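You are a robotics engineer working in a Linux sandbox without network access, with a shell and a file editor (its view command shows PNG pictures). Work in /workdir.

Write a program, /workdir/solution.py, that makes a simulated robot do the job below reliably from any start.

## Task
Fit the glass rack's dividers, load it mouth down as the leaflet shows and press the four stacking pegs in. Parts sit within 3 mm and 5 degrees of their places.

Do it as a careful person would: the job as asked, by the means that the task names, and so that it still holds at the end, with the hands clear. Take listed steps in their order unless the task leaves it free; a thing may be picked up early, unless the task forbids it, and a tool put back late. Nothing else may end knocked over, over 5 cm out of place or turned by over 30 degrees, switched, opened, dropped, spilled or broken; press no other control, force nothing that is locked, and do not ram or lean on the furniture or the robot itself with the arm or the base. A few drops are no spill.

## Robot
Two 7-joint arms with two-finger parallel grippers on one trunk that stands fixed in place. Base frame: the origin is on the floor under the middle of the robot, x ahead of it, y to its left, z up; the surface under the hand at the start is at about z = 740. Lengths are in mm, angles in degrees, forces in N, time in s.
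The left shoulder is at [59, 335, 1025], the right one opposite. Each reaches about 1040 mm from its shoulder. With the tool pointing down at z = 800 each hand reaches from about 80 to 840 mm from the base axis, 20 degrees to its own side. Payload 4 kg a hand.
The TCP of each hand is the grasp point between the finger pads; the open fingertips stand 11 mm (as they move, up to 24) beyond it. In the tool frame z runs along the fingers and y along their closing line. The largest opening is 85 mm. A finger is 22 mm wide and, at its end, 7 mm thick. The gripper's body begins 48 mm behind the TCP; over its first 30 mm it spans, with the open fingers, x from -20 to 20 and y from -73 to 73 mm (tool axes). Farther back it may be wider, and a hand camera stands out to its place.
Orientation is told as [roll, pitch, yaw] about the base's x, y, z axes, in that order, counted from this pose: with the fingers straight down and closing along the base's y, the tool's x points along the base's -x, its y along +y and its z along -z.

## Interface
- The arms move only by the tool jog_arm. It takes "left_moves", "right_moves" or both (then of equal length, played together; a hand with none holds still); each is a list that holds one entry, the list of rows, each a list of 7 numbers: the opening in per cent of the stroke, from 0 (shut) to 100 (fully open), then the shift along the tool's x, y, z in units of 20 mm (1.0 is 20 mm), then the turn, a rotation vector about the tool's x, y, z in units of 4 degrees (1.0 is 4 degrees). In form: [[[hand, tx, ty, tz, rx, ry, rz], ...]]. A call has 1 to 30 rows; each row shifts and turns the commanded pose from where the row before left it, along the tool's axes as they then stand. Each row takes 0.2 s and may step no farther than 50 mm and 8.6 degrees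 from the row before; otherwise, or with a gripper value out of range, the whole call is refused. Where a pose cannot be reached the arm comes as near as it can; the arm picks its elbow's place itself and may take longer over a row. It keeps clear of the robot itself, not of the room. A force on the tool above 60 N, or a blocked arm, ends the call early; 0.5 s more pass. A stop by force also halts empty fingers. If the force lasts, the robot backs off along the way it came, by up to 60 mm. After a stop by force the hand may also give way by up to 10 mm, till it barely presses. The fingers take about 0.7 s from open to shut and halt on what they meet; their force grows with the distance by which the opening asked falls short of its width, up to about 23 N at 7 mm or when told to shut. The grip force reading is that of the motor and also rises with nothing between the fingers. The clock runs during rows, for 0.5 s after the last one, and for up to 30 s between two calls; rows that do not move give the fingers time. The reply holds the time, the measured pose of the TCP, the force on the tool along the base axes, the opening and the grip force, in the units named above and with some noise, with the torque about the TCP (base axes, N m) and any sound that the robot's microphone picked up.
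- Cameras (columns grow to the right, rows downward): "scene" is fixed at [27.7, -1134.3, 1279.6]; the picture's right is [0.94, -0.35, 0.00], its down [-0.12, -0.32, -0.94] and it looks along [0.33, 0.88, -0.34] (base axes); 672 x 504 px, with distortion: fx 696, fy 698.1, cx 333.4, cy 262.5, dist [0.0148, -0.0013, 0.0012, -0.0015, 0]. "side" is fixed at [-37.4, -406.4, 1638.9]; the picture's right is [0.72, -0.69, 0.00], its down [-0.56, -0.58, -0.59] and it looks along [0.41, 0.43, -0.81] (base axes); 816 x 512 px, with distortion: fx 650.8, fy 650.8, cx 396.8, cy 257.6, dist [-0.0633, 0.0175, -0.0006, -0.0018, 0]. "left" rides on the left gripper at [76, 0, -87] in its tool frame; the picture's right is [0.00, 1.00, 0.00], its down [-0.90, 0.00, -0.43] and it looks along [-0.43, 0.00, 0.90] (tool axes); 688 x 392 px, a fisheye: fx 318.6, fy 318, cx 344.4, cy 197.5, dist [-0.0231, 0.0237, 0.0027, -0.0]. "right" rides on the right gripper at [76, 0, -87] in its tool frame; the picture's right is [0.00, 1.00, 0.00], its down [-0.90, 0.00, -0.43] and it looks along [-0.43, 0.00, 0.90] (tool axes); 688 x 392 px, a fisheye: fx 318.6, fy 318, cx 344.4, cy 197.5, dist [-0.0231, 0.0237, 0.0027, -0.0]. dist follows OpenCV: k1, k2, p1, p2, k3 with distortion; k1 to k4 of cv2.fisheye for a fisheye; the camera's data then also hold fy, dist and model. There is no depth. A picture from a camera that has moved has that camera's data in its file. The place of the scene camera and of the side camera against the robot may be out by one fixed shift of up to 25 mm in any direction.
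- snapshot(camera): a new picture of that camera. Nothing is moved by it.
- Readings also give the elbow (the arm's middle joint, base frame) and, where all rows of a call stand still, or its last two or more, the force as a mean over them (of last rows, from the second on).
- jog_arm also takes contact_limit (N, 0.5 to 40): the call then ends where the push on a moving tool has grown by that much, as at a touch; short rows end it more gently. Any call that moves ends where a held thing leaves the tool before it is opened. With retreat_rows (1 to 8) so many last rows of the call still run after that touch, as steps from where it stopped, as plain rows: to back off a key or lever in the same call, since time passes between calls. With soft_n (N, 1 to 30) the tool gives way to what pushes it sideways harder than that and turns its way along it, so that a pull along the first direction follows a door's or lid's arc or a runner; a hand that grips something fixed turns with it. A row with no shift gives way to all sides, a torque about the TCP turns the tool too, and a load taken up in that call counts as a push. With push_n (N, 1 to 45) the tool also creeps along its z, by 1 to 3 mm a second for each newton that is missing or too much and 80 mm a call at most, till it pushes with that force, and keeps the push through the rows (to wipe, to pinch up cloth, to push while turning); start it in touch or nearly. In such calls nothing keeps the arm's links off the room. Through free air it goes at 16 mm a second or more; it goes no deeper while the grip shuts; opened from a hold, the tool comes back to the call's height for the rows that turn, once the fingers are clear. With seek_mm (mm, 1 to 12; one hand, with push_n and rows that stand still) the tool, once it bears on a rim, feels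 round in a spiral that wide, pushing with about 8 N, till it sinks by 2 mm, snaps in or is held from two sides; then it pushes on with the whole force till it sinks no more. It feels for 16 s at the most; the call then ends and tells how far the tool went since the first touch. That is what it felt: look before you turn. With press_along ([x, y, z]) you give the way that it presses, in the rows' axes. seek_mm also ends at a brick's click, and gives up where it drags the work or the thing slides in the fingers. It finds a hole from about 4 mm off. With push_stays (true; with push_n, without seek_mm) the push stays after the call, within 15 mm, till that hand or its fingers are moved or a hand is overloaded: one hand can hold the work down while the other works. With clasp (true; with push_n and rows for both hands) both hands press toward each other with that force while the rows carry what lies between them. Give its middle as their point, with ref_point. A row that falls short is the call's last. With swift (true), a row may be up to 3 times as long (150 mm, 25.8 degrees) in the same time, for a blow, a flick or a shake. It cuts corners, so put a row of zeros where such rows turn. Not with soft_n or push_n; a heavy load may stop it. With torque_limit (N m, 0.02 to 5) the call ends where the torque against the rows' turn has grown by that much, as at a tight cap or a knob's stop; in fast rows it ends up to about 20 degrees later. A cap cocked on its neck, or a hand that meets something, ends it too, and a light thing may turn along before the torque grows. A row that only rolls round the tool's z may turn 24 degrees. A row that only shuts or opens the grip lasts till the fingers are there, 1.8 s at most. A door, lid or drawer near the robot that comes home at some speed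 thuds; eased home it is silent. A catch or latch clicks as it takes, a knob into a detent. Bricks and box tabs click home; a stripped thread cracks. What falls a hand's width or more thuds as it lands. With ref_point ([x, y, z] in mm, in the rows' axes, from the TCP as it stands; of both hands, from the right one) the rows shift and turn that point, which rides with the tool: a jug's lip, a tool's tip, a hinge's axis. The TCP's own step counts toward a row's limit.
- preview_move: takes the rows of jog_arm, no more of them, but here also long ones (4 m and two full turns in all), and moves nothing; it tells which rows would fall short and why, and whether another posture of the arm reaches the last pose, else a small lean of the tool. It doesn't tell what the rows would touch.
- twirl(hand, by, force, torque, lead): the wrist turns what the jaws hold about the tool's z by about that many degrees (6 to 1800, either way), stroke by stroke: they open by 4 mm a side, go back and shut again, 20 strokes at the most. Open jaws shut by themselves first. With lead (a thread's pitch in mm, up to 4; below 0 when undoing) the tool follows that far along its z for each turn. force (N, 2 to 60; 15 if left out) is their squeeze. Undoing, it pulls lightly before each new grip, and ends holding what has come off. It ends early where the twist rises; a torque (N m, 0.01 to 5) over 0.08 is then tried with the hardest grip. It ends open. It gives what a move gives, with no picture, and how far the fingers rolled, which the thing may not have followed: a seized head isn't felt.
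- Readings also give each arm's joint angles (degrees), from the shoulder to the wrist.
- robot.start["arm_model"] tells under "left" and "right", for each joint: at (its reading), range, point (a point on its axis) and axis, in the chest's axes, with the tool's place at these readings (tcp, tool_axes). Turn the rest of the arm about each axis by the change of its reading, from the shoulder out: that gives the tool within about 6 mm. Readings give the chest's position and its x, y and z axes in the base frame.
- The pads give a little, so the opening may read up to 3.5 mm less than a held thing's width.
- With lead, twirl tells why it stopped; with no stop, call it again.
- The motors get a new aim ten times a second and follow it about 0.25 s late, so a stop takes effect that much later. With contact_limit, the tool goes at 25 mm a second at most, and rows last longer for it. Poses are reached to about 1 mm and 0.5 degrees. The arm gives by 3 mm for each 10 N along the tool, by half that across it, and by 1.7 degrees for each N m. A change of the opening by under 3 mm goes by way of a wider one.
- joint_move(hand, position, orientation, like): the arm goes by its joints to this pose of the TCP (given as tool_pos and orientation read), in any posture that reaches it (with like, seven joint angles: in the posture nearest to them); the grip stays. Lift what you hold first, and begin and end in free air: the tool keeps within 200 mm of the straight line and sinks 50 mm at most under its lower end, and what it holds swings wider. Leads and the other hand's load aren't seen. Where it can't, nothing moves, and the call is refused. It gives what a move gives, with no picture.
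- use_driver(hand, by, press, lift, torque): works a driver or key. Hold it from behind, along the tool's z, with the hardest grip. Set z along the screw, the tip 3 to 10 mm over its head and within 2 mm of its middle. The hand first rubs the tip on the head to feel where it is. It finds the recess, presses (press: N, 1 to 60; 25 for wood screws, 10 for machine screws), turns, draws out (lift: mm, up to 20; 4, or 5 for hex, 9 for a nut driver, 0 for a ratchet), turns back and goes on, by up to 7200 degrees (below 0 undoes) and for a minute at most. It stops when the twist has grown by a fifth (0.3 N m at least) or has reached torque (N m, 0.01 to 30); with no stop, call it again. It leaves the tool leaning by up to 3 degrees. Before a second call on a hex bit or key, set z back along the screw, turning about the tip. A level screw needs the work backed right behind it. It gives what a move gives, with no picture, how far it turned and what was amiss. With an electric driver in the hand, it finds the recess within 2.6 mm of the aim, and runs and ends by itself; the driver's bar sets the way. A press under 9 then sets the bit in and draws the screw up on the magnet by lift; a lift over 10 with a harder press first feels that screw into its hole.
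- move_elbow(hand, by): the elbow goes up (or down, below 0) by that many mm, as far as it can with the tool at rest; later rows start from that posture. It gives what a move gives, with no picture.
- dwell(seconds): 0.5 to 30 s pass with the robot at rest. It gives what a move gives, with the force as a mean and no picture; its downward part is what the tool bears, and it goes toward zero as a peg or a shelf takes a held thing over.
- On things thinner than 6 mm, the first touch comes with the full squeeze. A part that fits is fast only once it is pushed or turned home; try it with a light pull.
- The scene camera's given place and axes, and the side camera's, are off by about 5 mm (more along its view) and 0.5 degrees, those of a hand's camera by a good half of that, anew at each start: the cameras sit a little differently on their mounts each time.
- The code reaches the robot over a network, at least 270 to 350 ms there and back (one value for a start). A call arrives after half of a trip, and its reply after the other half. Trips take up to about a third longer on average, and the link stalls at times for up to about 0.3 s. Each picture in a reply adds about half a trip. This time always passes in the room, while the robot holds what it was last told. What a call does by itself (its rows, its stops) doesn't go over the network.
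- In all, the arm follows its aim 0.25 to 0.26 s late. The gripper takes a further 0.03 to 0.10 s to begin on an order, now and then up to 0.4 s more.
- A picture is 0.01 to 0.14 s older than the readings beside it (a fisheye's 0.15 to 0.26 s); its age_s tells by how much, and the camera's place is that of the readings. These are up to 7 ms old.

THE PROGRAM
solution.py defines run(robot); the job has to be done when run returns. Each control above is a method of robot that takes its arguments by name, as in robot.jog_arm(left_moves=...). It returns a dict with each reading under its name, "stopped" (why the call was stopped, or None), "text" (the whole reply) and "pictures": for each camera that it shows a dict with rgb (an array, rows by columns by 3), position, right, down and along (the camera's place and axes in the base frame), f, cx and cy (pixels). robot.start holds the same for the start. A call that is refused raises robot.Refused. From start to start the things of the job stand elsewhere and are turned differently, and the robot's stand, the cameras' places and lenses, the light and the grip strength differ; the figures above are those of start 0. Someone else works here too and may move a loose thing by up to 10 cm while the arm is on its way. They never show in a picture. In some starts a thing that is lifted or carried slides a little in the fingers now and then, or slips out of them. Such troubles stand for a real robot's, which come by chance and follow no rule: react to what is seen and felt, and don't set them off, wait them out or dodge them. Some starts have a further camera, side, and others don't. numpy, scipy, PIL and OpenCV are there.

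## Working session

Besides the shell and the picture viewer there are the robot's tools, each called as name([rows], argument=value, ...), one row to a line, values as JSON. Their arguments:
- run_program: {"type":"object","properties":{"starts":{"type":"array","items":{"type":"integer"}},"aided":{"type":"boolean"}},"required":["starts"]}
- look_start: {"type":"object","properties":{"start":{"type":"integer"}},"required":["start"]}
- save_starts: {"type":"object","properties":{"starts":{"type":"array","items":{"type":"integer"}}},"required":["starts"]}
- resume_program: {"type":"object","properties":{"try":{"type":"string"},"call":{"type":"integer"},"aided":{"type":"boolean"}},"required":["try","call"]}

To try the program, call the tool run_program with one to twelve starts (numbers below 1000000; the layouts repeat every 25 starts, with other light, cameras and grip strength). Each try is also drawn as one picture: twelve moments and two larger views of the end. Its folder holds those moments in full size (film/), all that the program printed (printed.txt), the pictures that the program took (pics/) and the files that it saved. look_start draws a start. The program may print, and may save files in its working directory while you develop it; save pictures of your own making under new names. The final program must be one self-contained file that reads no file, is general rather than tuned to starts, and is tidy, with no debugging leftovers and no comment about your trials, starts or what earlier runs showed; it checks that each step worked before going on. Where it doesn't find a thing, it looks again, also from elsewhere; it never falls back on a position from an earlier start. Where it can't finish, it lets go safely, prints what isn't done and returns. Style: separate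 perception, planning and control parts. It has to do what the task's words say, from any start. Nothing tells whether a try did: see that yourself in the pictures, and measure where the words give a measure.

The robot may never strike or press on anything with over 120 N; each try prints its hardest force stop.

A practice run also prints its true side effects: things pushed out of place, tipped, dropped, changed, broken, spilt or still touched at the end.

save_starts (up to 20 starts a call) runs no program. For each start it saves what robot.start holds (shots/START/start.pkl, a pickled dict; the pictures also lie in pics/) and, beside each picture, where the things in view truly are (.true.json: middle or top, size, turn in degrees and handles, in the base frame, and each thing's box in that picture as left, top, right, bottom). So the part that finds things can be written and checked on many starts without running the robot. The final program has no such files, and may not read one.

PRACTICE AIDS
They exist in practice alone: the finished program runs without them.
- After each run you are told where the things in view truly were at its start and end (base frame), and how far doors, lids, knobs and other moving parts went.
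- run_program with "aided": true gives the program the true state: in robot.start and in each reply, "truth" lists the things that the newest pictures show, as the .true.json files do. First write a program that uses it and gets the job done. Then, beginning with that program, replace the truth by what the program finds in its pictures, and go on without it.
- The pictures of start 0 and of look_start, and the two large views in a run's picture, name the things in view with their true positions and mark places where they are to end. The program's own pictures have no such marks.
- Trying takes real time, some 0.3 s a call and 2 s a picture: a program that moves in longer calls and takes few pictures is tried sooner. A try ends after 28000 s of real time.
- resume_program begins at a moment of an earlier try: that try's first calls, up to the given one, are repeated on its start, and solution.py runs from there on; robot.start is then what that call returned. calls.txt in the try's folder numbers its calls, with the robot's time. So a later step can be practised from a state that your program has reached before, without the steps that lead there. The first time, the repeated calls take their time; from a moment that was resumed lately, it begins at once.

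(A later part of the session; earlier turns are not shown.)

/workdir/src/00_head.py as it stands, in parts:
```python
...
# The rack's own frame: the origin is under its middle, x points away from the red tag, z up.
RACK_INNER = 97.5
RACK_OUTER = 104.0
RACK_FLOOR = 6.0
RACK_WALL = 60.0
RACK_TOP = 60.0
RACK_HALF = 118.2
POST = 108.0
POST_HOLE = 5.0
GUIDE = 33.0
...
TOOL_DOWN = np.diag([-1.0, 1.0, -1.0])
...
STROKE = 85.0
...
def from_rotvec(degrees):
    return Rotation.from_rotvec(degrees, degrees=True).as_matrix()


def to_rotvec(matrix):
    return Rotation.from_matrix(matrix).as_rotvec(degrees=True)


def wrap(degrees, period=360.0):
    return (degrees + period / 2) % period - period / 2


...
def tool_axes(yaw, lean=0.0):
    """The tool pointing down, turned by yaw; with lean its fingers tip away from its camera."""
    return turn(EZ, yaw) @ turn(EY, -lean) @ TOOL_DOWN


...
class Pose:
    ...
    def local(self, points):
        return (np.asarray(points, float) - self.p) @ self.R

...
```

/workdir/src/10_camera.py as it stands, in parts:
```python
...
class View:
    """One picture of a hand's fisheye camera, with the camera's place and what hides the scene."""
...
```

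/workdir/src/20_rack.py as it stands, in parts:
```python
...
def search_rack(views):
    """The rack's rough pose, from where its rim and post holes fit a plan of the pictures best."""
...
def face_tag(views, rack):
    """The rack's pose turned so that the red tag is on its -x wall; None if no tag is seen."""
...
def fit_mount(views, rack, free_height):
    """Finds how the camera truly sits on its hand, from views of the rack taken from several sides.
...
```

```bash
cd /workdir; sed -i 's/RACK_INNER = 97.5/RACK_INNER = 97.7/; s/RACK_OUTER = 104.0/RACK_OUTER = 104.2/; s/RACK_WALL = 60.0/RACK_WALL = 60.1/; s/RACK_TOP = 60.0/RACK_TOP = 60.3/; s/POST_HOLE = 5.0/POST_HOLE = 5.1/' src/00_head.py
cat > src/60_arm.py <<'E'

# ======================================================================================
# Control
# ======================================================================================

class Setback(Exception):
    """A step did not work out; the job takes stock and tries again."""


class Arm:
    """One arm: moves its hand along straight lines, works its fingers and takes its pictures."""

    def __init__(self, robot, side, readings):
        self.robot, self.side, self.readings = robot, side, readings
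        self.aim = self.pose
        self.asked = self.opening
        self.mount = np.zeros(6)

    def read(self, name):
        return self.readings[f"{self.side}_{name}"]

    @property
    def pose(self):
        angles = Rotation.from_euler("xyz", self.read("orientation"), degrees=True)
        return Pose(np.array(self.read("tool_pos"), float), angles.as_matrix() @ TOOL_DOWN)

    @property
    def opening(self):
        return float(self.read("grip_width"))

    @property
    def force(self):
        return np.array(self.read("ft_force"), float)

    @property
    def stopped(self):
        return self.readings.get("stopped") or ""

    @property
    def heard(self):
        return str(self.readings.get("heard") or "")

    def _row(self, shift=(0, 0, 0), rotation=(0, 0, 0)):
        hand = float(np.clip(100 * self.asked / STROKE, 0, 100))
        return [hand, *(float(v) / 20 for v in shift), *(float(v) / 4 for v in rotation)]

    def _jog(self, rows, **options):
        reply = self.robot.jog_arm(**{f"{self.side}_moves": [rows]}, **options)
        self.readings.clear()
        self.readings.update(reply)

    def _resync(self):
        """Keeps the reckoned command near the measured pose; after a stop the robot does the same."""
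        pose = self.pose
        shift, rotation = pose.p - self.aim.p, to_rotvec(self.aim.R.T @ pose.R)
        if self.stopped or np.linalg.norm(shift) > 6 or np.linalg.norm(rotation) > 1.5:
            self.aim = pose
        elif np.linalg.norm(self.force) < 3:
            self.aim = Pose(self.aim.p + 0.4 * shift, self.aim.R @ from_rotvec(0.4 * rotation))

    def move(self, *waypoints, step=45.0, rest=0, **options):
        """Goes through the waypoints; tells whether the hand got there without a stop."""
        poses = path_through(self.side, [self.aim, *waypoints], step)
        poses += poses[-1:] * rest
        while poses:
            rows = []
            for pose in poses[:30]:
                rows.append(self._row(self.aim.local(pose.p), to_rotvec(self.aim.R.T @ pose.R)))
                self.aim = pose
            goal, poses = self.aim, poses[30:]
            self._jog(rows, **options)
            self._resync()
            off = np.linalg.norm(self.pose.p - goal.p), np.linalg.norm(to_rotvec(goal.R.T @ self.pose.R))
            if self.stopped or off[0] > 10 or off[1] > 3:
                return False
        return True

    def settle(self, goal, within=0.5, tries=3):
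        """Trims the hand's place by small moves until it is within so many mm of the goal."""
        for _ in range(tries):
            pose = self.pose
            shift, rotation = goal.p - pose.p, to_rotvec(pose.R.T @ goal.R)
            if np.linalg.norm(shift[:2]) < within and abs(shift[2]) < 1.5 and np.linalg.norm(rotation) < 0.5:
                break
            if not self.move(Pose(self.aim.p + 0.7 * shift, self.aim.R @ from_rotvec(0.7 * rotation))):
                break

    def grip(self, opening):
        self.asked = opening
        self._jog([self._row()] * 2)
        self._resync()

    def look(self):
        return View(self.robot.snapshot(camera=self.side)["pictures"][self.side], self.opening, self.mount)

E
cat > src/50_plan.py <<'E'

# ======================================================================================
# Planning
# ======================================================================================

YAW_MIDDLE = {"left": 135.0, "right": -135.0}


def hand_angles(side, R):
    """Roll, pitch and yaw, with the yaw counted inside the range that this arm's wrist turns through."""
    roll, pitch, yaw = Rotation.from_matrix(R @ TOOL_DOWN).as_euler("xyz", degrees=True)
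    return np.array([roll, pitch, YAW_MIDDLE[side] + wrap(yaw - YAW_MIDDLE[side])])


def path_through(side, waypoints, step):
    """Poses along straight lines through the waypoints, no more than one row apart."""
    poses = []
    for a, b in zip(waypoints, waypoints[1:]):
        first, last = hand_angles(side, a.R), hand_angles(side, b.R)
        change = np.abs(last - first)
        count = int(max(1, np.ceil(np.linalg.norm(b.p - a.p) / step),
                        np.ceil(np.hypot(change[0] + change[2], change[1]) / 8.4)))
        for share in np.arange(1, count + 1) / count:
            angles = Rotation.from_euler("xyz", first + share * (last - first), degrees=True)
            poses.append(Pose(a.p + share * (b.p - a.p), angles.as_matrix() @ TOOL_DOWN))
    return poses

E
cat > dev/debug.py <<'E'

# ---- development only
import pickle as _pk, time as _tm
np.set_printoptions(suppress=True,precision=1,linewidth=200)
_n=[0]
_look=Arm.look
def _look2(self):
    pic=self.robot.snapshot(camera=self.side)["pictures"][self.side]
    _n[0]+=1
    v=View(pic,self.opening,self.mount); v.name='v%03d'%_n[0]
    meta={k:x for k,x in self.readings.items() if k not in('pictures','text')}; meta.update(side=self.side,mount=self.mount)
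    p=dict(pic); p['rgb']=cv2.imencode('.png',pic['rgb'][...,::-1])[1].tobytes()
    _pk.dump((p,meta),open(v.name+'.pkl','wb'))
    print('   look',v.name,self.side,v.tool.p)
    return v
Arm.look=_look2
_jog=Arm._jog
_calls=[0]
def _jog2(self,rows,**o):
    _jog(self,rows,**o); r=self.readings; _calls[0]+=1
    extra={k:x for k,x in r.items() if not k.startswith(('left','right','chest')) and k not in('text','time','pictures','truth','stopped') and not k.startswith('stopped in')}
    print('   %s t%.1f n%d'%(self.side[0],r['time'],len(rows)),self.pose.p,'e',self.pose.p-self.aim.p,hand_angles(self.side,self.pose.R),'F',self.force,'w',self.opening,o or '',(r['stopped'] or '')[:90],extra or '')
Arm._jog=_jog2
E
cat > dev/e5.py <<'E'
def run(robot):
    rd=dict(robot.start); L=Arm(robot,'left',rd); R=Arm(robot,'right',rd); L.asked=R.asked=85
    P=lambda x,y,z,yaw=0,lean=0: Pose(np.array([x,y,z],float),tool_axes(yaw,lean))
    vs=[]
    R.move(P(420,-450,1040),rest=1); vs.append(R.look())
    L.move(P(420,60,1040),rest=1); vs.append(L.look())
    rack=search_rack(vs); rack=face_tag(vs,rack) or rack; x,y,_=rack.p; print(rack.p,rack.yaw)
    for A,sg in ((L,1),(R,-1)):
        cal=[]
        if A is R: A.move(P(x-80,y-220,1000),rest=1); A.look()
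        for p in (P(x+15,y,930,0),P(x,y+sg*15,930,sg*90),P(x-15,y+sg*10,930,sg*180),P(x+15,y+sg*10,900,sg*90,25)):
            A.move(p,rest=1); cal.append(A.look())
        m,rk,sh=fit_mount(cal,rack,True); print('MOUNT',A.side,m.round(2).tolist(),rk.p.round(2).tolist(),round(rk.yaw,2),round(sh,2)); A.mount=m
        if A is L:
            for p in (P(x+80,y+300,1000,90),P(640,y+330,1000,0),P(430,y+200,1000,0),P(430,y+450,1020,0)):
                A.move(p,rest=1); A.look()
        else:
            for p in (P(x+20,y-290,980,-90),P(x+40,y-290,960,0),P(420,-450,1040)):
                A.move(p,rest=1); A.look()
E
cat > dev/build.sh <<'E'
#!/bin/bash
# build.sh            -> clean solution ; build.sh debug [extra.py] -> with logging
cd /workdir
if [ "$1" = debug ]; then cat src/*.py dev/debug.py $2 > solution.py; else cat src/*.py > solution.py; fi
python3 -c "import ast;ast.parse(open('/workdir/solution.py').read())"
E
chmod +x dev/build.sh; dev/build.sh debug dev/e5.py
```

```text
(no output)
```

run_program(starts=[0,4,8,11,27,31,32,35])

```text
start 0: the program ran to its end; ended at 59 s after 36 calls; force stops 0; side effects: none; picture: runs/007_start0/film.png
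truly, at the start (base frame, mm): 
truly, at the end (base frame, mm): 
2 left [ 419.3   58.9 1039. ]
[416.4 -11.5 740. ] 84.99999999999999
   l t7.2 n4 [431.2 -12.5 929.6] e [-0.2 -1.  -0.4] [0.1 0.1 0. ] F [ 0.9 -0.6 -0.8] w 85.1   
   look v003 left [431.  -12.6 929.9]
   l t11.0 n12 [416.7   3.9 930.9] e [0.3 0.4 0.9] [ 0.1  0.1 90. ] F [-0.4  0.2  0.5] w 85.1   
   look v004 left [417.1   3.4 931.2]
   l t14.9 n12 [401.3  -1.2 930.3] e [-0.1  0.3  0.3] [  0.3   0.1 179.7] F [ 0.1 -0.9  0.3] w 85.1   
   look v005 left [401.8  -1.4 930.4]
   l t18.9 n13 [432.3  -1.9 899.9] e [ 0.9 -0.4 -0.1] [  0.1 -25.1  90. ] F [ 1.2 -0.2  0. ] w 85.1   
   look v006 left [432.4  -2.1 900.4]
MOUNT left [3.17, 8.64, -16.7, -0.14, -0.16, 0.05] [416.12, -10.63, 752.75] 83.28 0.31
   l t22.0 n8 [ 496.   288.9 1000.9] e [-0.4  0.4  0.9] [-0.3  0.  90. ] F [-0.3 -0.5  0.1] w 85.1   
   look v007 left [ 496.1  287.9 1001. ]
   l t25.8 n12 [ 639.5  318.5 1000.7] e [-0.5  0.   0.7] [ 0.1  0.2 -0.1] F [ 0.1 -0.3  0.6] w 85.1   
   look v008 left [ 639.3  318.2 1000.8]
   l t28.6 n7 [430.1 188.6 999.8] e [ 0.1  0.1 -0.2] [ 0.  -0.1  0.1] F [-0.1  0.6  0.3] w 85.1   
   look v009 left [ 430.4  188.3 1000.1]
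   l t31.6 n7 [ 429.3  439.4 1019. ] e [-0.7  0.9 -1. ] [-0.1 -0.1  0.1] F [ 0.9 -0.1 -0.4] w 85.1   
   look v010 left [ 429.3  439.  1019.2]
   r t34.4 n7 [ 336.8 -231.4  999.4] e [ 0.4  0.1 -0.6] [-0.1 -0.1  0. ] F [0.5 0.1 0.1] w 85.4   
   look v011 right [ 336.8 -232.2  998.4]
   r t37.3 n7 [433.2 -11.3 930.1] e [1.8 0.2 0.1] [-0.1  0.   0. ] F [-0.5 -0.2  0.4] w 85.4   
   look v012 right [433.1 -12.1 929.1]
   r t41.1 n12 [416.5 -27.5 930. ] e [ 0.1 -1.   0. ] [ -0.1   0.2 -90.2] F [-0.4 -0.4 -0.2] w 85.4   
   look v013 right [416.8 -27.8 929. ]
   r t44.9 n12 [401.8 -21.5 929.7] e [ 0.4  0.  -0.3] [  -0.1   -0.1 -179.8] F [-0.3  0.2  0.3] w 85.4   
   look v014 right [402.2 -22.1 928.5]
   r t48.9 n13 [431.8 -21.3 899.9] e [ 0.4  0.2 -0.1] [ -0.3 -25.2 -89.9] F [0.5 0.5 0.5] w 85.4   
   look v015 right [431.9 -21.8 898.9]
MOUNT right [1.72, -1.44, -3.19, -0.24, 0.39, -0.16] [418.9, -8.82, 738.85] 83.45 0.86
   r t52.0 n8 [ 436.6 -302.   980.9] e [ 0.2 -0.5  0.9] [  0.1   0.1 -90. ] F [-0.7  0.9  0.4] w 85.4   
   look v016 right [ 436.9 -302.3  979.2]
   r t55.8 n12 [ 456.4 -301.7  959. ] e [-0.  -0.2 -1. ] [ 0.  -0.1  0. ] F [-0.8  0.7  0.5] w 85.4   
   look v017 right [ 456.1 -302.2  958. ]
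   r t58.2 n5 [ 419.  -449.7 1039.5] e [-1.   0.3 -0.5] [ 0.  -0.2  0. ] F [ 0.2 -1.2  0.5] w 85.4   
   look v018 right [ 419.3 -450.2 1038.1]

start 4: the program ran to its end; ended at 59 s after 36 calls; force stops 0; side effects: none; picture: runs/007_start4/film.png
truly, at the start (base frame, mm): glass rack middle [567.0, -98.0, 770.0], turned -80.0 degrees; blue divider middle [680.0, 195.0, 771.0], turned -90.0 degrees; yellow divider middle [625.0, 195.0, 771.0], turned -90.0 degrees; blue divider middle [570.0, 195.0, 771.0], turned -90.0 degrees; yellow divider middle [515.0, 195.0, 771.0], turned -90.0 degrees; brass measure middle [655.0, -312.0, 782.0], turned 90.0 degrees; brass measure middle [555.0, -478.0, 782.0], turned 90.0 degrees; brass measure middle [455.0, -395.0, 782.0], turned 90.0 degrees; green beaker middle [655.0, -395.0, 785.0], turned 90.0 degrees; green beaker middle [555.0, -312.0, 785.0], turned 90.0 degrees; green beaker middle [455.0, -478.0, 785.0], turned 90.0 degrees; tasting glass middle [455.0, -312.0, 788.0], turned 90.0 degrees; tasting glass middle [555.0, -395.0, 788.0], turned 90.0 degrees; tasting glass middle [655.0, -478.0, 788.0], turned 90.0 degrees; stacking peg middle [762.0, 201.0, 749.0], turned 83.0 degrees; stacking peg middle [388.0, 18.0, 767.0], turned 75.0 degrees
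truly, at the end (base frame, mm): glass rack middle [567.0, -98.0, 770.0], turned -80.0 degrees; blue divider middle [680.0, 195.0, 771.0], turned -90.0 degrees; yellow divider middle [625.0, 195.0, 771.0], turned -90.0 degrees; blue divider middle [570.0, 195.0, 771.0], turned -90.0 degrees; yellow divider middle [515.0, 195.0, 771.0], turned -90.0 degrees; brass measure middle [655.0, -312.0, 782.0], turned 90.0 degrees; brass measure middle [555.0, -478.0, 782.0], turned 90.0 degrees; brass measure middle [455.0, -395.0, 782.0], turned 90.0 degrees; green beaker middle [655.0, -395.0, 785.0], turned 90.0 degrees; green beaker middle [555.0, -312.0, 785.0], turned 90.0 degrees; green beaker middle [455.0, -478.0, 785.0], turned 90.0 degrees; tasting glass middle [455.0, -312.0, 788.0], turned 90.0 degrees; tasting glass middle [555.0, -395.0, 788.0], turned 90.0 degrees; tasting glass middle [655.0, -478.0, 788.0], turned 90.0 degrees; stacking peg middle [762.0, 201.0, 749.0], turned 83.0 degrees; stacking peg middle [388.0, 18.0, 767.0], turned 75.0 degrees
5   59.  1039.3]
[ 561.4 -101.6  740. ] 10.999999999999998
   l t7.7 n7 [ 576.1 -103.   930.4] e [-0.3 -1.4  0.4] [0. 0. 0.] F [ 0.2 -0.4 -0.3] w 85.3   
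   look v003 left [ 575.8 -102.5  930.9]
   l t11.5 n12 [562.3 -85.7 930.5] e [0.9 0.9 0.5] [ 0.   0.1 89.9] F [ 0.4 -0.7  0.1] w 85.3   
   look v004 left [562.3 -85.6 930.5]
   l t15.3 n12 [547.  -92.1 931.6] e [ 0.6 -0.5  1.6] [  0.1   0.2 180.2] F [ 1.1 -0.5  0.6] w 85.3   
   look v005 left [547.1 -91.9 932.1]
   l t18.1 n13 [558.9 -91.9 919.3] e [-17.5  -0.3  19.3] [  0.1 -10.1 142.9] F [-0.3  0.1 -0.4] w 85.3   
   look v006 left [558.9 -91.8 919.2]
MOUNT left [-11.45, -3.0, -13.48, -1.78, 2.97, -0.96] [564.99, -98.03, 750.36] 12.63 0.23
   l t21.8 n8 [ 639.7  199.9 1005.1] e [-1.7  1.5  5.1] [-0.1 -0.1 90. ] F [-0.3 -0.9 -0.6] w 85.3   
   look v007 left [ 638.8  199.5 1005.4]
   l t25.6 n12 [640.6 228.1 997.8] e [ 0.6 -0.3 -2.2] [ 0.2 -0.1  0. ] F [ 0.8 -0.5 -0.2] w 85.3   
   look v008 left [640.2 228.4 998.3]
   l t28.5 n7 [ 430.8   96.8 1003.2] e [ 0.8 -1.6  3.2] [0.  0.  0.2] F [ 1.5  0.5 -0.4] w 85.3   
   look v009 left [ 430.3   97.  1003.6]
   l t31.6 n7 [ 430.8  346.8 1018.6] e [ 0.8 -1.6 -1.4] [-0.1  0.1  0.2] F [ 0.1 -0.8 -0.4] w 85.3   
   look v010 left [ 430.6  347.1 1018.7]
   r t34.2 n5 [ 482.8 -321.4 1000. ] e [1.4 0.2 0. ] [0. 0. 0.] F [-0.1  0.4  0.3] w 85.1   
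   look v011 right [ 482.5 -321.   998.9]
   r t37.2 n7 [ 574.7 -100.1  929.5] e [-1.7  1.5 -0.5] [0. 0. 0.] F [ 0.2 -0.3 -0.4] w 85.1   
   look v012 right [574.3 -99.6 928.6]
   r t41.0 n12 [ 561.  -115.3  929.1] e [-0.4  1.3 -0.9] [  0.1  -0.1 -90. ] F [-0.1 -0.7 -0.3] w 85.1   
   look v013 right [ 561.  -114.3  928. ]
   r t44.8 n12 [ 546.2 -110.9  928.7] e [-0.2  0.7 -1.3] [  -0.1   -0.1 -180.1] F [ 0.3  0.6 -0.4] w 85.1   
   look v014 right [ 546.6 -110.7  927.3]
   r t48.9 n13 [ 576.6 -112.2  899.5] e [ 0.2 -0.6 -0.5] [  0. -25. -90.] F [-0.3 -0.2 -0.5] w 85.1   
   look v015 right [ 576.5 -111.1  898.5]
MOUNT right [3.29, 5.68, -3.7, 0.39, -0.9, 0.01] [566.47, -97.45, 740.21] 9.72 0.61
   r t52.2 n8 [ 578.7 -393.2  981.2] e [-2.7 -1.6  1.2] [  0.    0.2 -89.7] F [-0.5  0.1  0. ] w 85.1   
   look v016 right [ 578.5 -391.8  979.5]
   r t56.1 n12 [ 602.3 -390.8  959.9] e [ 0.9  0.8 -0.1] [ 0.1 -0.1 -0.1] F [0.3 0.  0.6] w 85.1   
   look v017 right [ 602.  -390.1  958.6]
   r t58.8 n6 [ 419.4 -450.2 1040. ] e [-0.6 -0.2  0. ] [-0.1 -0.1 -0.1] F [-0.5 -1.   0.2] w 85.1   
   look v018 right [ 419.2 -449.6 1038.7]

start 8: the program ran to its end; ended at 61 s after 36 calls; force stops 0; side effects: none; picture: runs/007_start8/film.png
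truly, at the start (base frame, mm): 
truly, at the end (base frame, mm): 
  look v002 left [ 417.9   58.5 1040. ]
[461.8  92.4 740. ] 169.0
   l t9.0 n4 [479.2  91.8 929.1] e [ 2.4 -0.6 -0.9] [-0.   0.1  0.1] F [-0.6 -0.3 -1.1] w 85.2   
   look v003 left [478.7  92.  929.5]
   l t12.7 n12 [461.5 108.2 930. ] e [-0.3  0.8  0. ] [ 0.1 -0.1 90.2] F [ 0.2 -0.4  0. ] w 85.2   
   look v004 left [461.4 108.7 930.7]
   l t16.4 n12 [447.  103.9 929.6] e [ 0.2  1.5 -0.4] [  0.3   0.  179.8] F [-0.5  0.1  0.3] w 85.2   
   look v005 left [447.7 103.9 930.1]
   l t19.4 n13 [464.  103.9 912.5] e [-12.8   1.5  12.5] [  0.4 -14.7 126.8] F [ 0.   0.7 -0.2] w 85.2   
   look v006 left [464.1 104.3 912.8]
MOUNT left [3.18, -1.53, 1.66, -0.32, -0.2, 0.64] [463.08, 97.52, 740.79] 168.64 0.83
   l t22.7 n8 [ 541.9  393.6 1000.8] e [0.1 1.2 0.8] [-0.4 -0.1 90.3] F [ 0.3 -1.1 -0.5] w 85.2   
   look v007 left [ 542.   393.9 1001. ]
   l t26.4 n12 [ 639.1  422.  1001.3] e [-0.9 -0.4  1.3] [-0.2 -0.4 -0.1] F [-0.7  0.2  0.5] w 85.2   
   look v008 left [ 638.9  422.7 1002.1]
   l t29.2 n7 [ 430.7  292.  1001.1] e [ 0.7 -0.4  1.1] [-0.   0.1  0.1] F [ 0.8 -0.6  0.6] w 85.2   
   look v009 left [ 430.8  292.4 1001.4]
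   l t32.0 n7 [ 431.1  542.6 1020.8] e [1.1 0.2 0.8] [-0.   0.1  0.1] F [-0.4 -0.3  0.8] w 85.2   
   look v010 left [ 431.1  543.1 1021. ]
   r t35.1 n9 [ 382.8 -127.6 1001.5] e [ 1.  -0.   1.5] [ 0.   0.  -0.1] F [-1.2 -0.2  0. ] w 85.5   
   look v011 right [ 382.6 -126.4 1000.2]
   r t38.6 n7 [478.7  92.8 932.3] e [1.9 0.4 2.3] [ 0.1 -0.1 -0.1] F [-0.5  0.3  0.6] w 85.5   
   look v012 right [478.7  94.1 930.4]
   r t42.3 n12 [461.5  76.9 929.9] e [-0.3 -0.5 -0.1] [  0.1   0.  -90.1] F [0.5 0.2 0.3] w 85.5   
   look v013 right [462.2  78.1 927.9]
   r t46.0 n12 [446.7  83.  929.9] e [-0.1  0.6 -0.1] [   0.     0.  -180.2] F [-0.4  0.   0.2] w 85.5   
   look v014 right [447.5  83.6 928.6]
   r t50.1 n13 [476.6  82.7 899.7] e [-0.2  0.3 -0.3] [  0.1 -25.  -89.9] F [0.1 0.3 0.4] w 85.5   
   look v015 right [477.3  83.3 897.8]
MOUNT right [-1.75, 2.34, -1.92, -0.22, 0.3, 0.07] [459.54, 95.32, 740.61] 169.19 0.55
   r t53.3 n8 [ 484.3 -197.4  978.5] e [ 2.5  0.2 -1.5] [  0.    0.  -89.8] F [ 0.3 -0.1 -0.5] w 85.5   
   look v016 right [ 484.8 -196.5  976.8]
   r t57.1 n12 [ 500.9 -197.4  960.2] e [-0.9  0.2  0.2] [0.2 0.  0.2] F [-0.1 -0.9  0.4] w 85.5   
   look v017 right [ 501.2 -196.4  958.7]
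   r t60.0 n8 [ 419.3 -449.  1041.3] e [-0.7  1.   1.3] [ 0.1  0.1 -0.2] F [-0.1  1.   0.2] w 85.5   
   look v018 right [ 419.5 -448.2 1040.2]

start 11: the program ran to its end; ended at 62 s after 36 calls; force stops 0; side effects: none; picture: runs/007_start11/film.png
truly, at the start (base frame, mm): glass rack middle [517.0, 15.0, 770.0], turned 91.0 degrees; blue divider middle [686.0, 298.0, 771.0], turned -91.0 degrees; yellow divider middle [631.0, 299.0, 771.0], turned -91.0 degrees; blue divider middle [576.0, 299.0, 771.0], turned -91.0 degrees; yellow divider middle [521.0, 300.0, 771.0], turned -91.0 degrees; brass measure middle [656.0, -209.0, 782.0], turned 89.0 degrees; brass measure middle [554.0, -373.0, 782.0], turned 89.0 degrees; brass measure middle [455.0, -289.0, 782.0], turned 89.0 degrees; green beaker middle [655.0, -292.0, 785.0], turned 89.0 degrees; green beaker middle [556.0, -207.0, 785.0], turned 89.0 degrees; green beaker middle [454.0, -372.0, 785.0], turned 89.0 degrees; tasting glass middle [456.0, -206.0, 788.0], turned 89.0 degrees; tasting glass middle [555.0, -290.0, 788.0], turned 89.0 degrees; tasting glass middle [654.0, -375.0, 788.0], turned 89.0 degrees; stacking peg middle [492.0, 272.0, 771.0], turned 72.0 degrees; stacking peg middle [718.0, 359.0, 771.0], turned -89.0 degrees
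truly, at the end (base frame, mm): glass rack middle [517.0, 15.0, 770.0], turned 91.0 degrees; blue divider middle [686.0, 298.0, 771.0], turned -91.0 degrees; yellow divider middle [631.0, 299.0, 771.0], turned -91.0 degrees; blue divider middle [576.0, 299.0, 771.0], turned -91.0 degrees; yellow divider middle [521.0, 300.0, 771.0], turned -91.0 degrees; brass measure middle [656.0, -209.0, 782.0], turned 89.0 degrees; brass measure middle [554.0, -373.0, 782.0], turned 89.0 degrees; brass measure middle [455.0, -289.0, 782.0], turned 89.0 degrees; green beaker middle [655.0, -292.0, 785.0], turned 89.0 degrees; green beaker middle [556.0, -207.0, 785.0], turned 89.0 degrees; green beaker middle [454.0, -372.0, 785.0], turned 89.0 degrees; tasting glass middle [456.0, -206.0, 788.0], turned 89.0 degrees; tasting glass middle [555.0, -290.0, 788.0], turned 89.0 degrees; tasting glass middle [654.0, -375.0, 788.0], turned 89.0 degrees; stacking peg middle [492.0, 272.0, 771.0], turned 72.0 degrees; stacking peg middle [718.0, 359.0, 771.0], turned -89.0 degrees
-0.1] w 85.3   
   look v002 left [ 419.8   59.6 1041.5]
[517.8   9.3 740. ] -179.0
   l t8.3 n5 [534.7   9.8 930.9] e [1.9 0.5 0.9] [0. 0. 0.] F [-0.2 -0.1  0.1] w 85.3   
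   look v003 left [534.9   9.4 931.2]
   l t12.2 n12 [516.7  23.6 929.7] e [-1.1 -0.7 -0.3] [ 0.   0.  90.2] F [-0.2  1.1 -0.6] w 85.3   
   look v004 left [516.8  23.1 930. ]
   l t16.0 n12 [502.6  19.4 930.1] e [-0.2  0.1  0.1] [  0.2  -0.2 179.7] F [ 0.2 -0.8 -0.9] w 85.3   
   look v005 left [502.9  18.9 930.3]
   l t20.1 n13 [533.1  19.7 900.3] e [0.3 0.4 0.3] [ -0.1 -25.2  90. ] F [-0.2 -0.4  0.6] w 85.3   
   look v006 left [533.2  19.1 900.1]
MOUNT left [0.67, -1.81, 5.68, -0.19, 0.22, 0.26] [516.93, 14.19, 739.37] -178.76 0.87
   l t23.4 n8 [598.4 309.9 998.9] e [ 0.6  0.6 -1.1] [-0.1  0.2 90. ] F [ 0.2 -0.5  0. ] w 85.3   
   look v007 left [598.5 309.  999.3]
   l t27.3 n12 [640.  339.7 999.6] e [ 0.   0.4 -0.4] [-0.1  0.2  0.1] F [-0.3 -0.1  0. ] w 85.3   
   look v008 left [639.7 339.1 999.7]
   l t30.2 n7 [431.6 207.5 999.5] e [ 1.6 -1.8 -0.5] [ 0.1 -0.1 -0.2] F [ 0.3 -0.6  0.4] w 85.3   
   look v009 left [431.7 207.5 999.8]
   l t33.3 n7 [ 430.1  458.3 1020.4] e [ 0.1 -1.   0.4] [-0.1 -0.1 -0.2] F [ 0.2 -0.4  0.2] w 85.3   
   look v010 left [ 430.   457.5 1020.7]
   r t36.2 n7 [ 438.6 -210.1  998.1] e [ 0.8  0.6 -1.9] [-0.1  0.   0. ] F [ 0.1  0.6 -0.5] w 85.2   
   look v011 right [ 438.3 -211.1  996.9]
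   r t39.0 n7 [534.3  10.3 927.9] e [ 1.5  1.  -2.1] [-0.1  0.1  0. ] F [ 0.5  0.1 -0.5] w 85.2   
   look v012 right [534.2   9.  926.9]
   r t42.9 n12 [517.6  -5.3 931.9] e [-0.2  0.4  1.9] [ -0.1   0.  -90. ] F [-0.1  0.4 -0.2] w 85.2   
   look v013 right [517.6  -5.8 931.1]
   r t46.7 n12 [502.5  -1.4 931. ] e [-0.3 -0.7  1. ] [  -0.4    0.1 -180. ] F [-0.3  0.5 -0.9] w 85.2   
   look v014 right [503.2  -2.2 929.9]
   r t50.8 n13 [532.2  -1.  901.1] e [-0.6 -0.3  1.1] [ -0.2 -25.2 -90. ] F [-0.5 -0.4 -0.3] w 85.2   
   look v015 right [532.2  -1.5 899.9]
MOUNT right [-0.1, -4.34, -4.04, -0.08, 0.06, 0.06] [516.94, 13.64, 738.65] -178.87 0.82
   r t54.1 n8 [ 537.5 -280.8  981.6] e [-0.3 -0.1  1.6] [ -0.1   0.  -89.9] F [0.5 0.1 0. ] w 85.2   
   look v016 right [ 537.4 -281.   980. ]
   r t58.0 n12 [ 558.2 -281.2  959.1] e [ 0.4 -0.5 -0.9] [ 0.  -0.1  0.2] F [ 0.   0.5 -0.7] w 85.2   
   look v017 right [ 558.1 -281.9  958.1]
   r t60.8 n7 [ 420.8 -450.1 1041.1] e [ 0.8 -0.1  1.1] [-0.  -0.2  0.1] F [0.4 0.2 0.4] w 85.2   
   look v018 right [ 420.8 -450.6 1039.6]

start 27: the program ran to its end; ended at 59 s after 36 calls; force stops 0; side effects: none; picture: runs/007_start27/film.png
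truly, at the start (base frame, mm): 
truly, at the end (base frame, mm): 
 [ 0.9 -0.4 -0.1] w 85.1   
   look v002 left [ 418.2   59.5 1039.8]
[511.6  21.2 740. ] 1.0
   l t7.5 n5 [526.1  19.8 928.3] e [-0.5 -1.4 -1.7] [0.  0.1 0. ] F [-0.4 -0.7  0.6] w 85.1   
   look v003 left [525.2  20.2 928.7]
   l t11.2 n12 [512.4  36.2 931.1] e [0.8 0.  1.1] [ 0.2  0.1 90.1] F [0.2 0.3 0.7] w 85.1   
   look v004 left [512.2  36.3 931.3]
   l t15.0 n12 [496.9  31.5 930.8] e [0.3 0.3 0.8] [  0.1   0.1 179.9] F [ 0.3  0.5 -0.3] w 85.1   
   look v005 left [496.9  31.9 931.2]
   l t19.0 n13 [527.1  31.2 900.6] e [0.5 0.  0.6] [ -0.1 -25.   90.1] F [-0.3 -0.3 -0.2] w 85.1   
   look v006 left [526.7  31.3 900.7]
MOUNT left [-1.34, 1.16, 1.15, -0.06, 0.29, -0.35] [515.22, 24.74, 739.59] 0.53 0.87
   l t22.3 n8 [ 591.3  322.7 1001.6] e [-0.3  1.5  1.6] [-0.1 -0.2 90.2] F [-0.3 -1.3 -0.6] w 85.1   
   look v007 left [ 591.2  322.4 1001.5]
   l t26.1 n12 [640.5 350.8 999.8] e [ 0.5 -0.4 -0.2] [-0.2  0.  -0.2] F [-0.3 -0.1 -0.5] w 85.1   
   look v008 left [639.6 351.  999.9]
   l t28.8 n7 [ 429.7  220.8 1002.3] e [-0.3 -0.4  2.3] [-0.1 -0.1 -0.2] F [0.6 0.6 0.3] w 85.1   
   look v009 left [ 429.4  221.  1002. ]
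   l t31.9 n7 [ 428.8  473.4 1021.6] e [-1.2  2.2  1.6] [0.1 0.  0.2] F [0.  0.  0.3] w 85.1   
   look v010 left [ 428.   473.3 1021.9]
   r t34.7 n7 [ 432.7 -200.7 1000.4] e [ 1.1 -1.9  0.4] [-0.1  0.   0. ] F [ 0.3 -0.4 -0.4] w 85.4   
   look v011 right [ 432.  -200.1  999.2]
   r t37.4 n7 [527.9  23.2 927.9] e [ 1.3  2.  -2.1] [-0.1 -0.1  0. ] F [ 0.4 -0.4 -0.3] w 85.4   
   look v012 right [527.5  23.1 926.8]
   r t41.2 n12 [513.1   6.3 930.8] e [1.5 0.1 0.8] [ -0.2   0.2 -89.9] F [ 0.1 -0.4  0.3] w 85.4   
   look v013 right [512.3   7.5 929.5]
   r t45.0 n12 [496.7  10.8 930.4] e [ 0.1 -0.4  0.4] [   0.1   -0.1 -180.1] F [0.  1.5 0.8] w 85.4   
   look v014 right [496.6  11.4 929.1]
   r t49.0 n13 [526.2  11.2 900.7] e [-0.4  0.   0.7] [ -0.2 -25.  -90. ] F [ 0.  -0.2  0.1] w 85.4   
   look v015 right [525.2  12.2 899.2]
MOUNT right [-2.29, 3.32, -0.76, -0.12, 0.21, 0.13] [511.82, 21.55, 740.6] 0.39 0.55
   r t52.1 n8 [ 528.3 -270.1  981.3] e [-3.3 -1.3  1.3] [  0.2   0.2 -90.1] F [0.4 0.5 0.2] w 85.4   
   look v016 right [ 528.3 -269.1  980.2]
   r t55.9 n12 [ 552.5 -269.3  959.2] e [ 0.9 -0.5 -0.8] [ 0.2 -0.1 -0.1] F [-0.6  0.6  0.4] w 85.4   
   look v017 right [ 551.7 -269.   958. ]
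   r t58.6 n7 [ 421.  -449.7 1039.7] e [ 1.   0.3 -0.3] [-0.1  0.1 -0.1] F [ 0.3 -0.4  0.2] w 85.4   
   look v018 right [ 420.5 -449.1 1038.2]

start 31: the program ran to its end; ended at 60 s after 36 calls; force stops 0; side effects: none; picture: runs/007_start31/film.png
truly, at the start (base frame, mm): 
truly, at the end (base frame, mm): 
1.3 -0.3  0.1] w 85.5   
   look v002 left [ 418.8   58.5 1039.1]
[516.7  42.8 740. ] -1.0
   l t8.4 n5 [533.3  44.8 929.7] e [ 1.6  2.  -0.3] [0. 0. 0.] F [ 0.1  0.3 -0.4] w 85.5   
   look v003 left [532.8  45.  930.4]
   l t12.0 n12 [516.7  57.9 930.2] e [-0.   0.1  0.2] [ 0.   0.1 90. ] F [0.2 0.9 0.1] w 85.5   
   look v004 left [516.6  57.7 930.3]
   l t15.7 n12 [501.9  51.9 930.7] e [ 0.2 -0.9  0.7] [  0.2   0.1 179.7] F [ 0.   0.5 -0.8] w 85.5   
   look v005 left [502.1  52.4 930.7]
   l t19.6 n13 [532.3  52.3 901. ] e [ 0.6 -0.5  1. ] [  0.1 -25.1  89.8] F [ 0.3 -0.2 -0.5] w 85.5   
   look v006 left [532.4  52.4 901. ]
MOUNT left [0.96, 0.42, -2.96, -0.14, -0.06, -0.0] [521.13, 43.69, 739.99] -1.03 0.77
   l t22.6 n8 [594.3 342.1 999.1] e [-2.4 -0.7 -0.9] [ 0.1  0.3 90.1] F [ 0.4  1.4 -1.1] w 85.5   
   look v007 left [594.2 341.9 999.5]
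   l t26.2 n12 [640.8 373.3 999.6] e [ 0.8  0.5 -0.4] [-0.1  0.  -0.1] F [-0.1 -0.1  0.1] w 85.5   
   look v008 left [ 640.4  373.6 1000. ]
   l t28.9 n7 [429.  242.8 999.9] e [-1.   0.  -0.1] [ 0.  -0.1  0. ] F [0.1 0.1 0.4] w 85.5   
   look v009 left [ 429.1  243.5 1000. ]
   l t31.9 n7 [ 432.   493.6 1018.7] e [ 2.   0.8 -1.3] [-0.1  0.   0. ] F [-0.4  0.9  0.1] w 85.5   
   look v010 left [ 432.2  493.8 1018.9]
   r t35.6 n8 [ 437.2 -178.2 1000.4] e [ 0.5 -1.   0.4] [0.  0.  0.1] F [ 0.2 -0.4 -0.5] w 85.4   
   look v011 right [ 437.1 -177.5  999.2]
   r t38.2 n7 [529.2  41.8 928.1] e [-2.5 -1.  -1.9] [-0.1  0.   0.1] F [ 0.2 -0.5 -0.4] w 85.4   
   look v012 right [529.1  42.1 927.2]
   r t41.9 n12 [517.8  27.5 931.1] e [ 1.1 -0.3  1.1] [  0.    0.  -90.1] F [-0.8 -0.1  0. ] w 85.4   
   look v013 right [518.2  28.3 930.2]
   r t45.5 n12 [503.3  33.4 930.9] e [1.6 0.6 0.9] [  -0.1   -0.1 -180.3] F [0.4 1.3 0.4] w 85.4   
   look v014 right [503.8  34.  929.4]
   r t49.4 n13 [532.4  32.9 900.9] e [0.7 0.1 0.9] [  0.1 -25.1 -89.9] F [1.  0.  0.2] w 85.4   
   look v015 right [532.5  33.4 899.3]
MOUNT right [2.46, 1.51, 3.95, -0.09, -0.15, -0.02] [521.42, 43.8, 737.85] -1.04 0.85
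   r t53.2 n8 [ 535.1 -246.   980.9] e [-1.6  1.2  0.9] [  0.    0.1 -89.9] F [-0.4  0.5  0.5] w 85.4   
   look v016 right [ 535.1 -245.3  979.7]
   r t56.9 n12 [ 557.2 -246.1  957.9] e [ 0.5  1.1 -2.1] [ 0.  -0.2 -0.2] F [-0.2 -0.2 -0.1] w 85.4   
   look v017 right [ 557.2 -245.5  957. ]
   r t59.6 n7 [ 418.2 -449.5 1041.2] e [-1.8  0.5  1.2] [ 0.1  0.1 -0.2] F [-0.9  0.5 -0.4] w 85.4   
   look v018 right [ 418.2 -448.6 1039.9]

start 32: the program ran to its end; ended at 60 s after 36 calls; force stops 0; side effects: none; picture: runs/007_start32/film.png
truly, at the start (base frame, mm): 
truly, at the end (base frame, mm): 
   look v002 left [ 420.4   60.1 1039.9]
[432.3 -45.2 740. ] 10.999999999999998
   l t8.3 n5 [447.1 -45.6 928.1] e [-0.2 -0.4 -1.9] [0.1 0.  0. ] F [-0.2  0.4  0.6] w 85.4   
   look v003 left [446.8 -45.1 928.4]
   l t12.1 n12 [432.8 -30.3 930.9] e [ 0.5 -0.1  0.9] [-0.1  0.  90.2] F [0.5 0.1 0.1] w 85.4   
   look v004 left [432.7 -30.3 930.8]
   l t15.8 n12 [416.9 -34.9 931.3] e [-0.4  0.3  1.3] [  0.1   0.  179.8] F [ 0.7  0.6 -0.1] w 85.4   
   look v005 left [417.3 -34.5 931.5]
   l t19.8 n13 [447.5 -34.6 900.2] e [0.2 0.6 0.2] [  0.2 -25.   89.8] F [0.2 0.5 0.1] w 85.4   
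   look v006 left [447.5 -34.2 900.1]
MOUNT left [-1.85, -2.39, 0.95, -0.03, 0.15, -0.03] [431.96, -46.38, 739.46] 11.3 0.84
   l t22.9 n8 [ 511.7  256.2 1002.6] e [-0.6  1.4  2.6] [-0.1  0.  89.9] F [ 0.2 -0.9  0.6] w 85.4   
   look v007 left [ 511.5  255.9 1002.5]
   l t26.5 n12 [640.3 284.4 999.4] e [ 0.3 -0.4 -0.6] [-0.   0.2 -0.1] F [-0.1 -0.2  0.2] w 85.4   
   look v008 left [640.  284.7 999.8]
   l t29.4 n7 [ 431.4  153.9 1001. ] e [ 1.4 -0.9  1. ] [ 0.1 -0.3  0. ] F [-0.9  1.  -0.8] w 85.4   
   look v009 left [ 431.5  154.3 1000.9]
   l t32.4 n7 [ 428.1  403.8 1018.5] e [-1.9 -1.  -1.5] [ 0.  -0.2  0. ] F [-0.1 -0.6 -0.4] w 85.4   
   look v010 left [ 427.9  404.3 1018.4]
   r t35.7 n6 [ 352.2 -267.2  999.7] e [-0.1 -2.  -0.3] [0. 0. 0.] F [-0.6 -0.4  0.4] w 85.2   
   look v011 right [ 352.2 -266.9  998.4]
   r t38.5 n7 [447.4 -45.2 930.3] e [0.1 0.  0.3] [-0.1  0.   0. ] F [ 0.5 -0.1 -0.1] w 85.2   
   look v012 right [447.3 -44.7 929.3]
   r t42.2 n12 [432.  -58.8 930.4] e [-0.3  1.4  0.4] [  0.   -0.2 -90. ] F [-0.2 -0.2 -0.2] w 85.2   
   look v013 right [432.5 -57.8 929.4]
   r t45.9 n12 [417.  -54.3 931.8] e [-0.3  0.9  1.8] [  -0.3    0.1 -179.9] F [-0.7  0.8  0.1] w 85.2   
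   look v014 right [416.9 -53.8 930.6]
   r t49.9 n13 [446.9 -54.6 900.8] e [-0.4  0.6  0.8] [ -0.3 -25.  -89.8] F [0.2 0.3 0.2] w 85.2   
   look v015 right [447.2 -54.3 899.4]
MOUNT right [-1.28, -1.15, 1.69, -0.08, -0.09, -0.01] [432.07, -46.11, 738.71] 11.19 0.87
   r t53.0 n8 [ 454.1 -335.9  978.7] e [ 1.8 -0.7 -1.3] [  0.2   0.  -89.9] F [0.  0.3 0.7] w 85.2   
   look v016 right [ 454.4 -335.   977.5]
   r t56.6 n12 [ 471.4 -335.2  960.8] e [-0.9  0.   0.8] [ 0.1  0.  -0.3] F [-0.4  0.1 -0.2] w 85.2   
   look v017 right [ 471.4 -334.5  959.7]
   r t59.1 n5 [ 420.1 -452.1 1040.2] e [ 0.1 -2.1  0.2] [ 0.  -0.2  0.2] F [-0.5  0.8 -0.7] w 85.2   
   look v018 right [ 419.8 -451.3 1038.9]

start 35: the program ran to its end; ended at 60 s after 36 calls; force stops 0; side effects: none; picture: runs/007_start35/film.png
truly, at the start (base frame, mm): 
truly, at the end (base frame, mm): 
7] w 85.1   
   look v002 left [ 417.7   58.7 1041.1]
[502.2  -7.  740. ] -9.0
   l t7.4 n5 [518.5  -7.8 927.2] e [ 1.3 -0.8 -2.8] [0.1 0.1 0.1] F [-0.6  0.1 -0.5] w 85.1   
   look v003 left [517.9  -7.9 927.7]
   l t11.2 n12 [503.    7.6 930.6] e [ 0.8 -0.4  0.6] [ 0.1  0.1 89.8] F [0.1 0.8 0.8] w 85.1   
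   look v004 left [502.6   6.9 930.7]
   l t15.2 n12 [486.9   3.1 930. ] e [-0.3  0.1  0. ] [  0.1   0.  180.1] F [ 0.   0.  -0.1] w 85.1   
   look v005 left [486.7   3.1 930.7]
   l t19.2 n13 [517.1   3.3 901. ] e [-0.1  0.3  1. ] [ -0.1 -24.9  89.7] F [ 1.1 -0.4  0.9] w 85.1   
   look v006 left [516.9   3.5 901.4]
MOUNT left [1.28, 5.47, -15.14, -0.01, -0.03, 0.52] [502.33, -7.32, 752.59] -9.38 0.65
   l t22.6 n8 [ 580.3  294.2 1001.3] e [-1.9  1.2  1.3] [-0.1  0.2 90. ] F [ 0.1 -0.2 -0.1] w 85.1   
   look v007 left [ 579.7  293.  1001.4]
   l t26.5 n12 [ 640.3  323.5 1000.6] e [0.3 0.5 0.6] [-0.2  0.1  0.3] F [-0.2 -0.2 -0.1] w 85.1   
   look v008 left [ 639.2  323.5 1000.7]
   l t29.3 n7 [ 428.8  196.3 1001.8] e [-1.2  3.3  1.8] [ 0.  -0.1  0.1] F [0.8 0.5 0.5] w 85.1   
   look v009 left [ 428.4  196.1 1001.8]
   l t32.4 n7 [ 430.9  442.6 1021.1] e [ 0.9 -0.4  1.1] [-0.1 -0.1  0. ] F [ 0.4  0.5 -0.1] w 85.1   
   look v010 left [ 430.7  442.3 1021.6]
   r t35.3 n7 [ 423.1 -228.3 1000.7] e [ 0.9 -1.3  0.7] [-0.1 -0.1  0. ] F [-0.5 -0.3 -0.5] w 85.5   
   look v011 right [ 422.  -228.8  999.3]
   r t38.2 n7 [517.3  -3.5 930.8] e [0.1 3.5 0.8] [-0.1  0.   0. ] F [ 0.4  0.3 -0.2] w 85.5   
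   look v012 right [516.2  -3.6 929.6]
   r t42.0 n12 [502.1 -22.6 930.7] e [-0.1 -0.6  0.7] [ -0.2   0.  -90.1] F [0.  0.5 0.4] w 85.5   
   look v013 right [501.2 -22.8 929.3]
   r t45.8 n12 [487.5 -17.2 930.5] e [ 0.3 -0.2  0.5] [  -0.1   -0.2 -179.8] F [-0.5 -0.3  0.2] w 85.5   
   look v014 right [486.9 -17.4 929. ]
   r t49.9 n13 [517.3 -16.7 899.4] e [ 0.1  0.3 -0.6] [ -0.1 -25.1 -89.7] F [0.4 0.  1. ] w 85.5   
   look v015 right [516.7 -17.1 897.8]
MOUNT right [-1.9, 1.69, 2.25, -0.62, -0.11, 0.09] [505.86, -4.37, 738.32] -8.93 0.8
   r t53.0 n8 [ 520.6 -296.8  981.2] e [-1.6  0.2  1.2] [  0.2  -0.2 -90.4] F [ 0.7 -0.4 -0.7] w 85.5   
   look v016 right [ 519.8 -296.6  979.7]
   r t57.0 n12 [ 542.2 -297.   959.3] e [ 0.   0.  -0.7] [0.3 0.1 0.1] F [0.2 0.4 0.3] w 85.5   
   look v017 right [ 541.1 -297.3  957.8]
   r t59.6 n6 [ 420.9 -449.3 1038.6] e [ 0.9  0.7 -1.4] [ 0.  -0.1  0.2] F [-0.4  0.5 -0.1] w 85.5   
   look v018 right [ 419.3 -449.8 1037.4]
```

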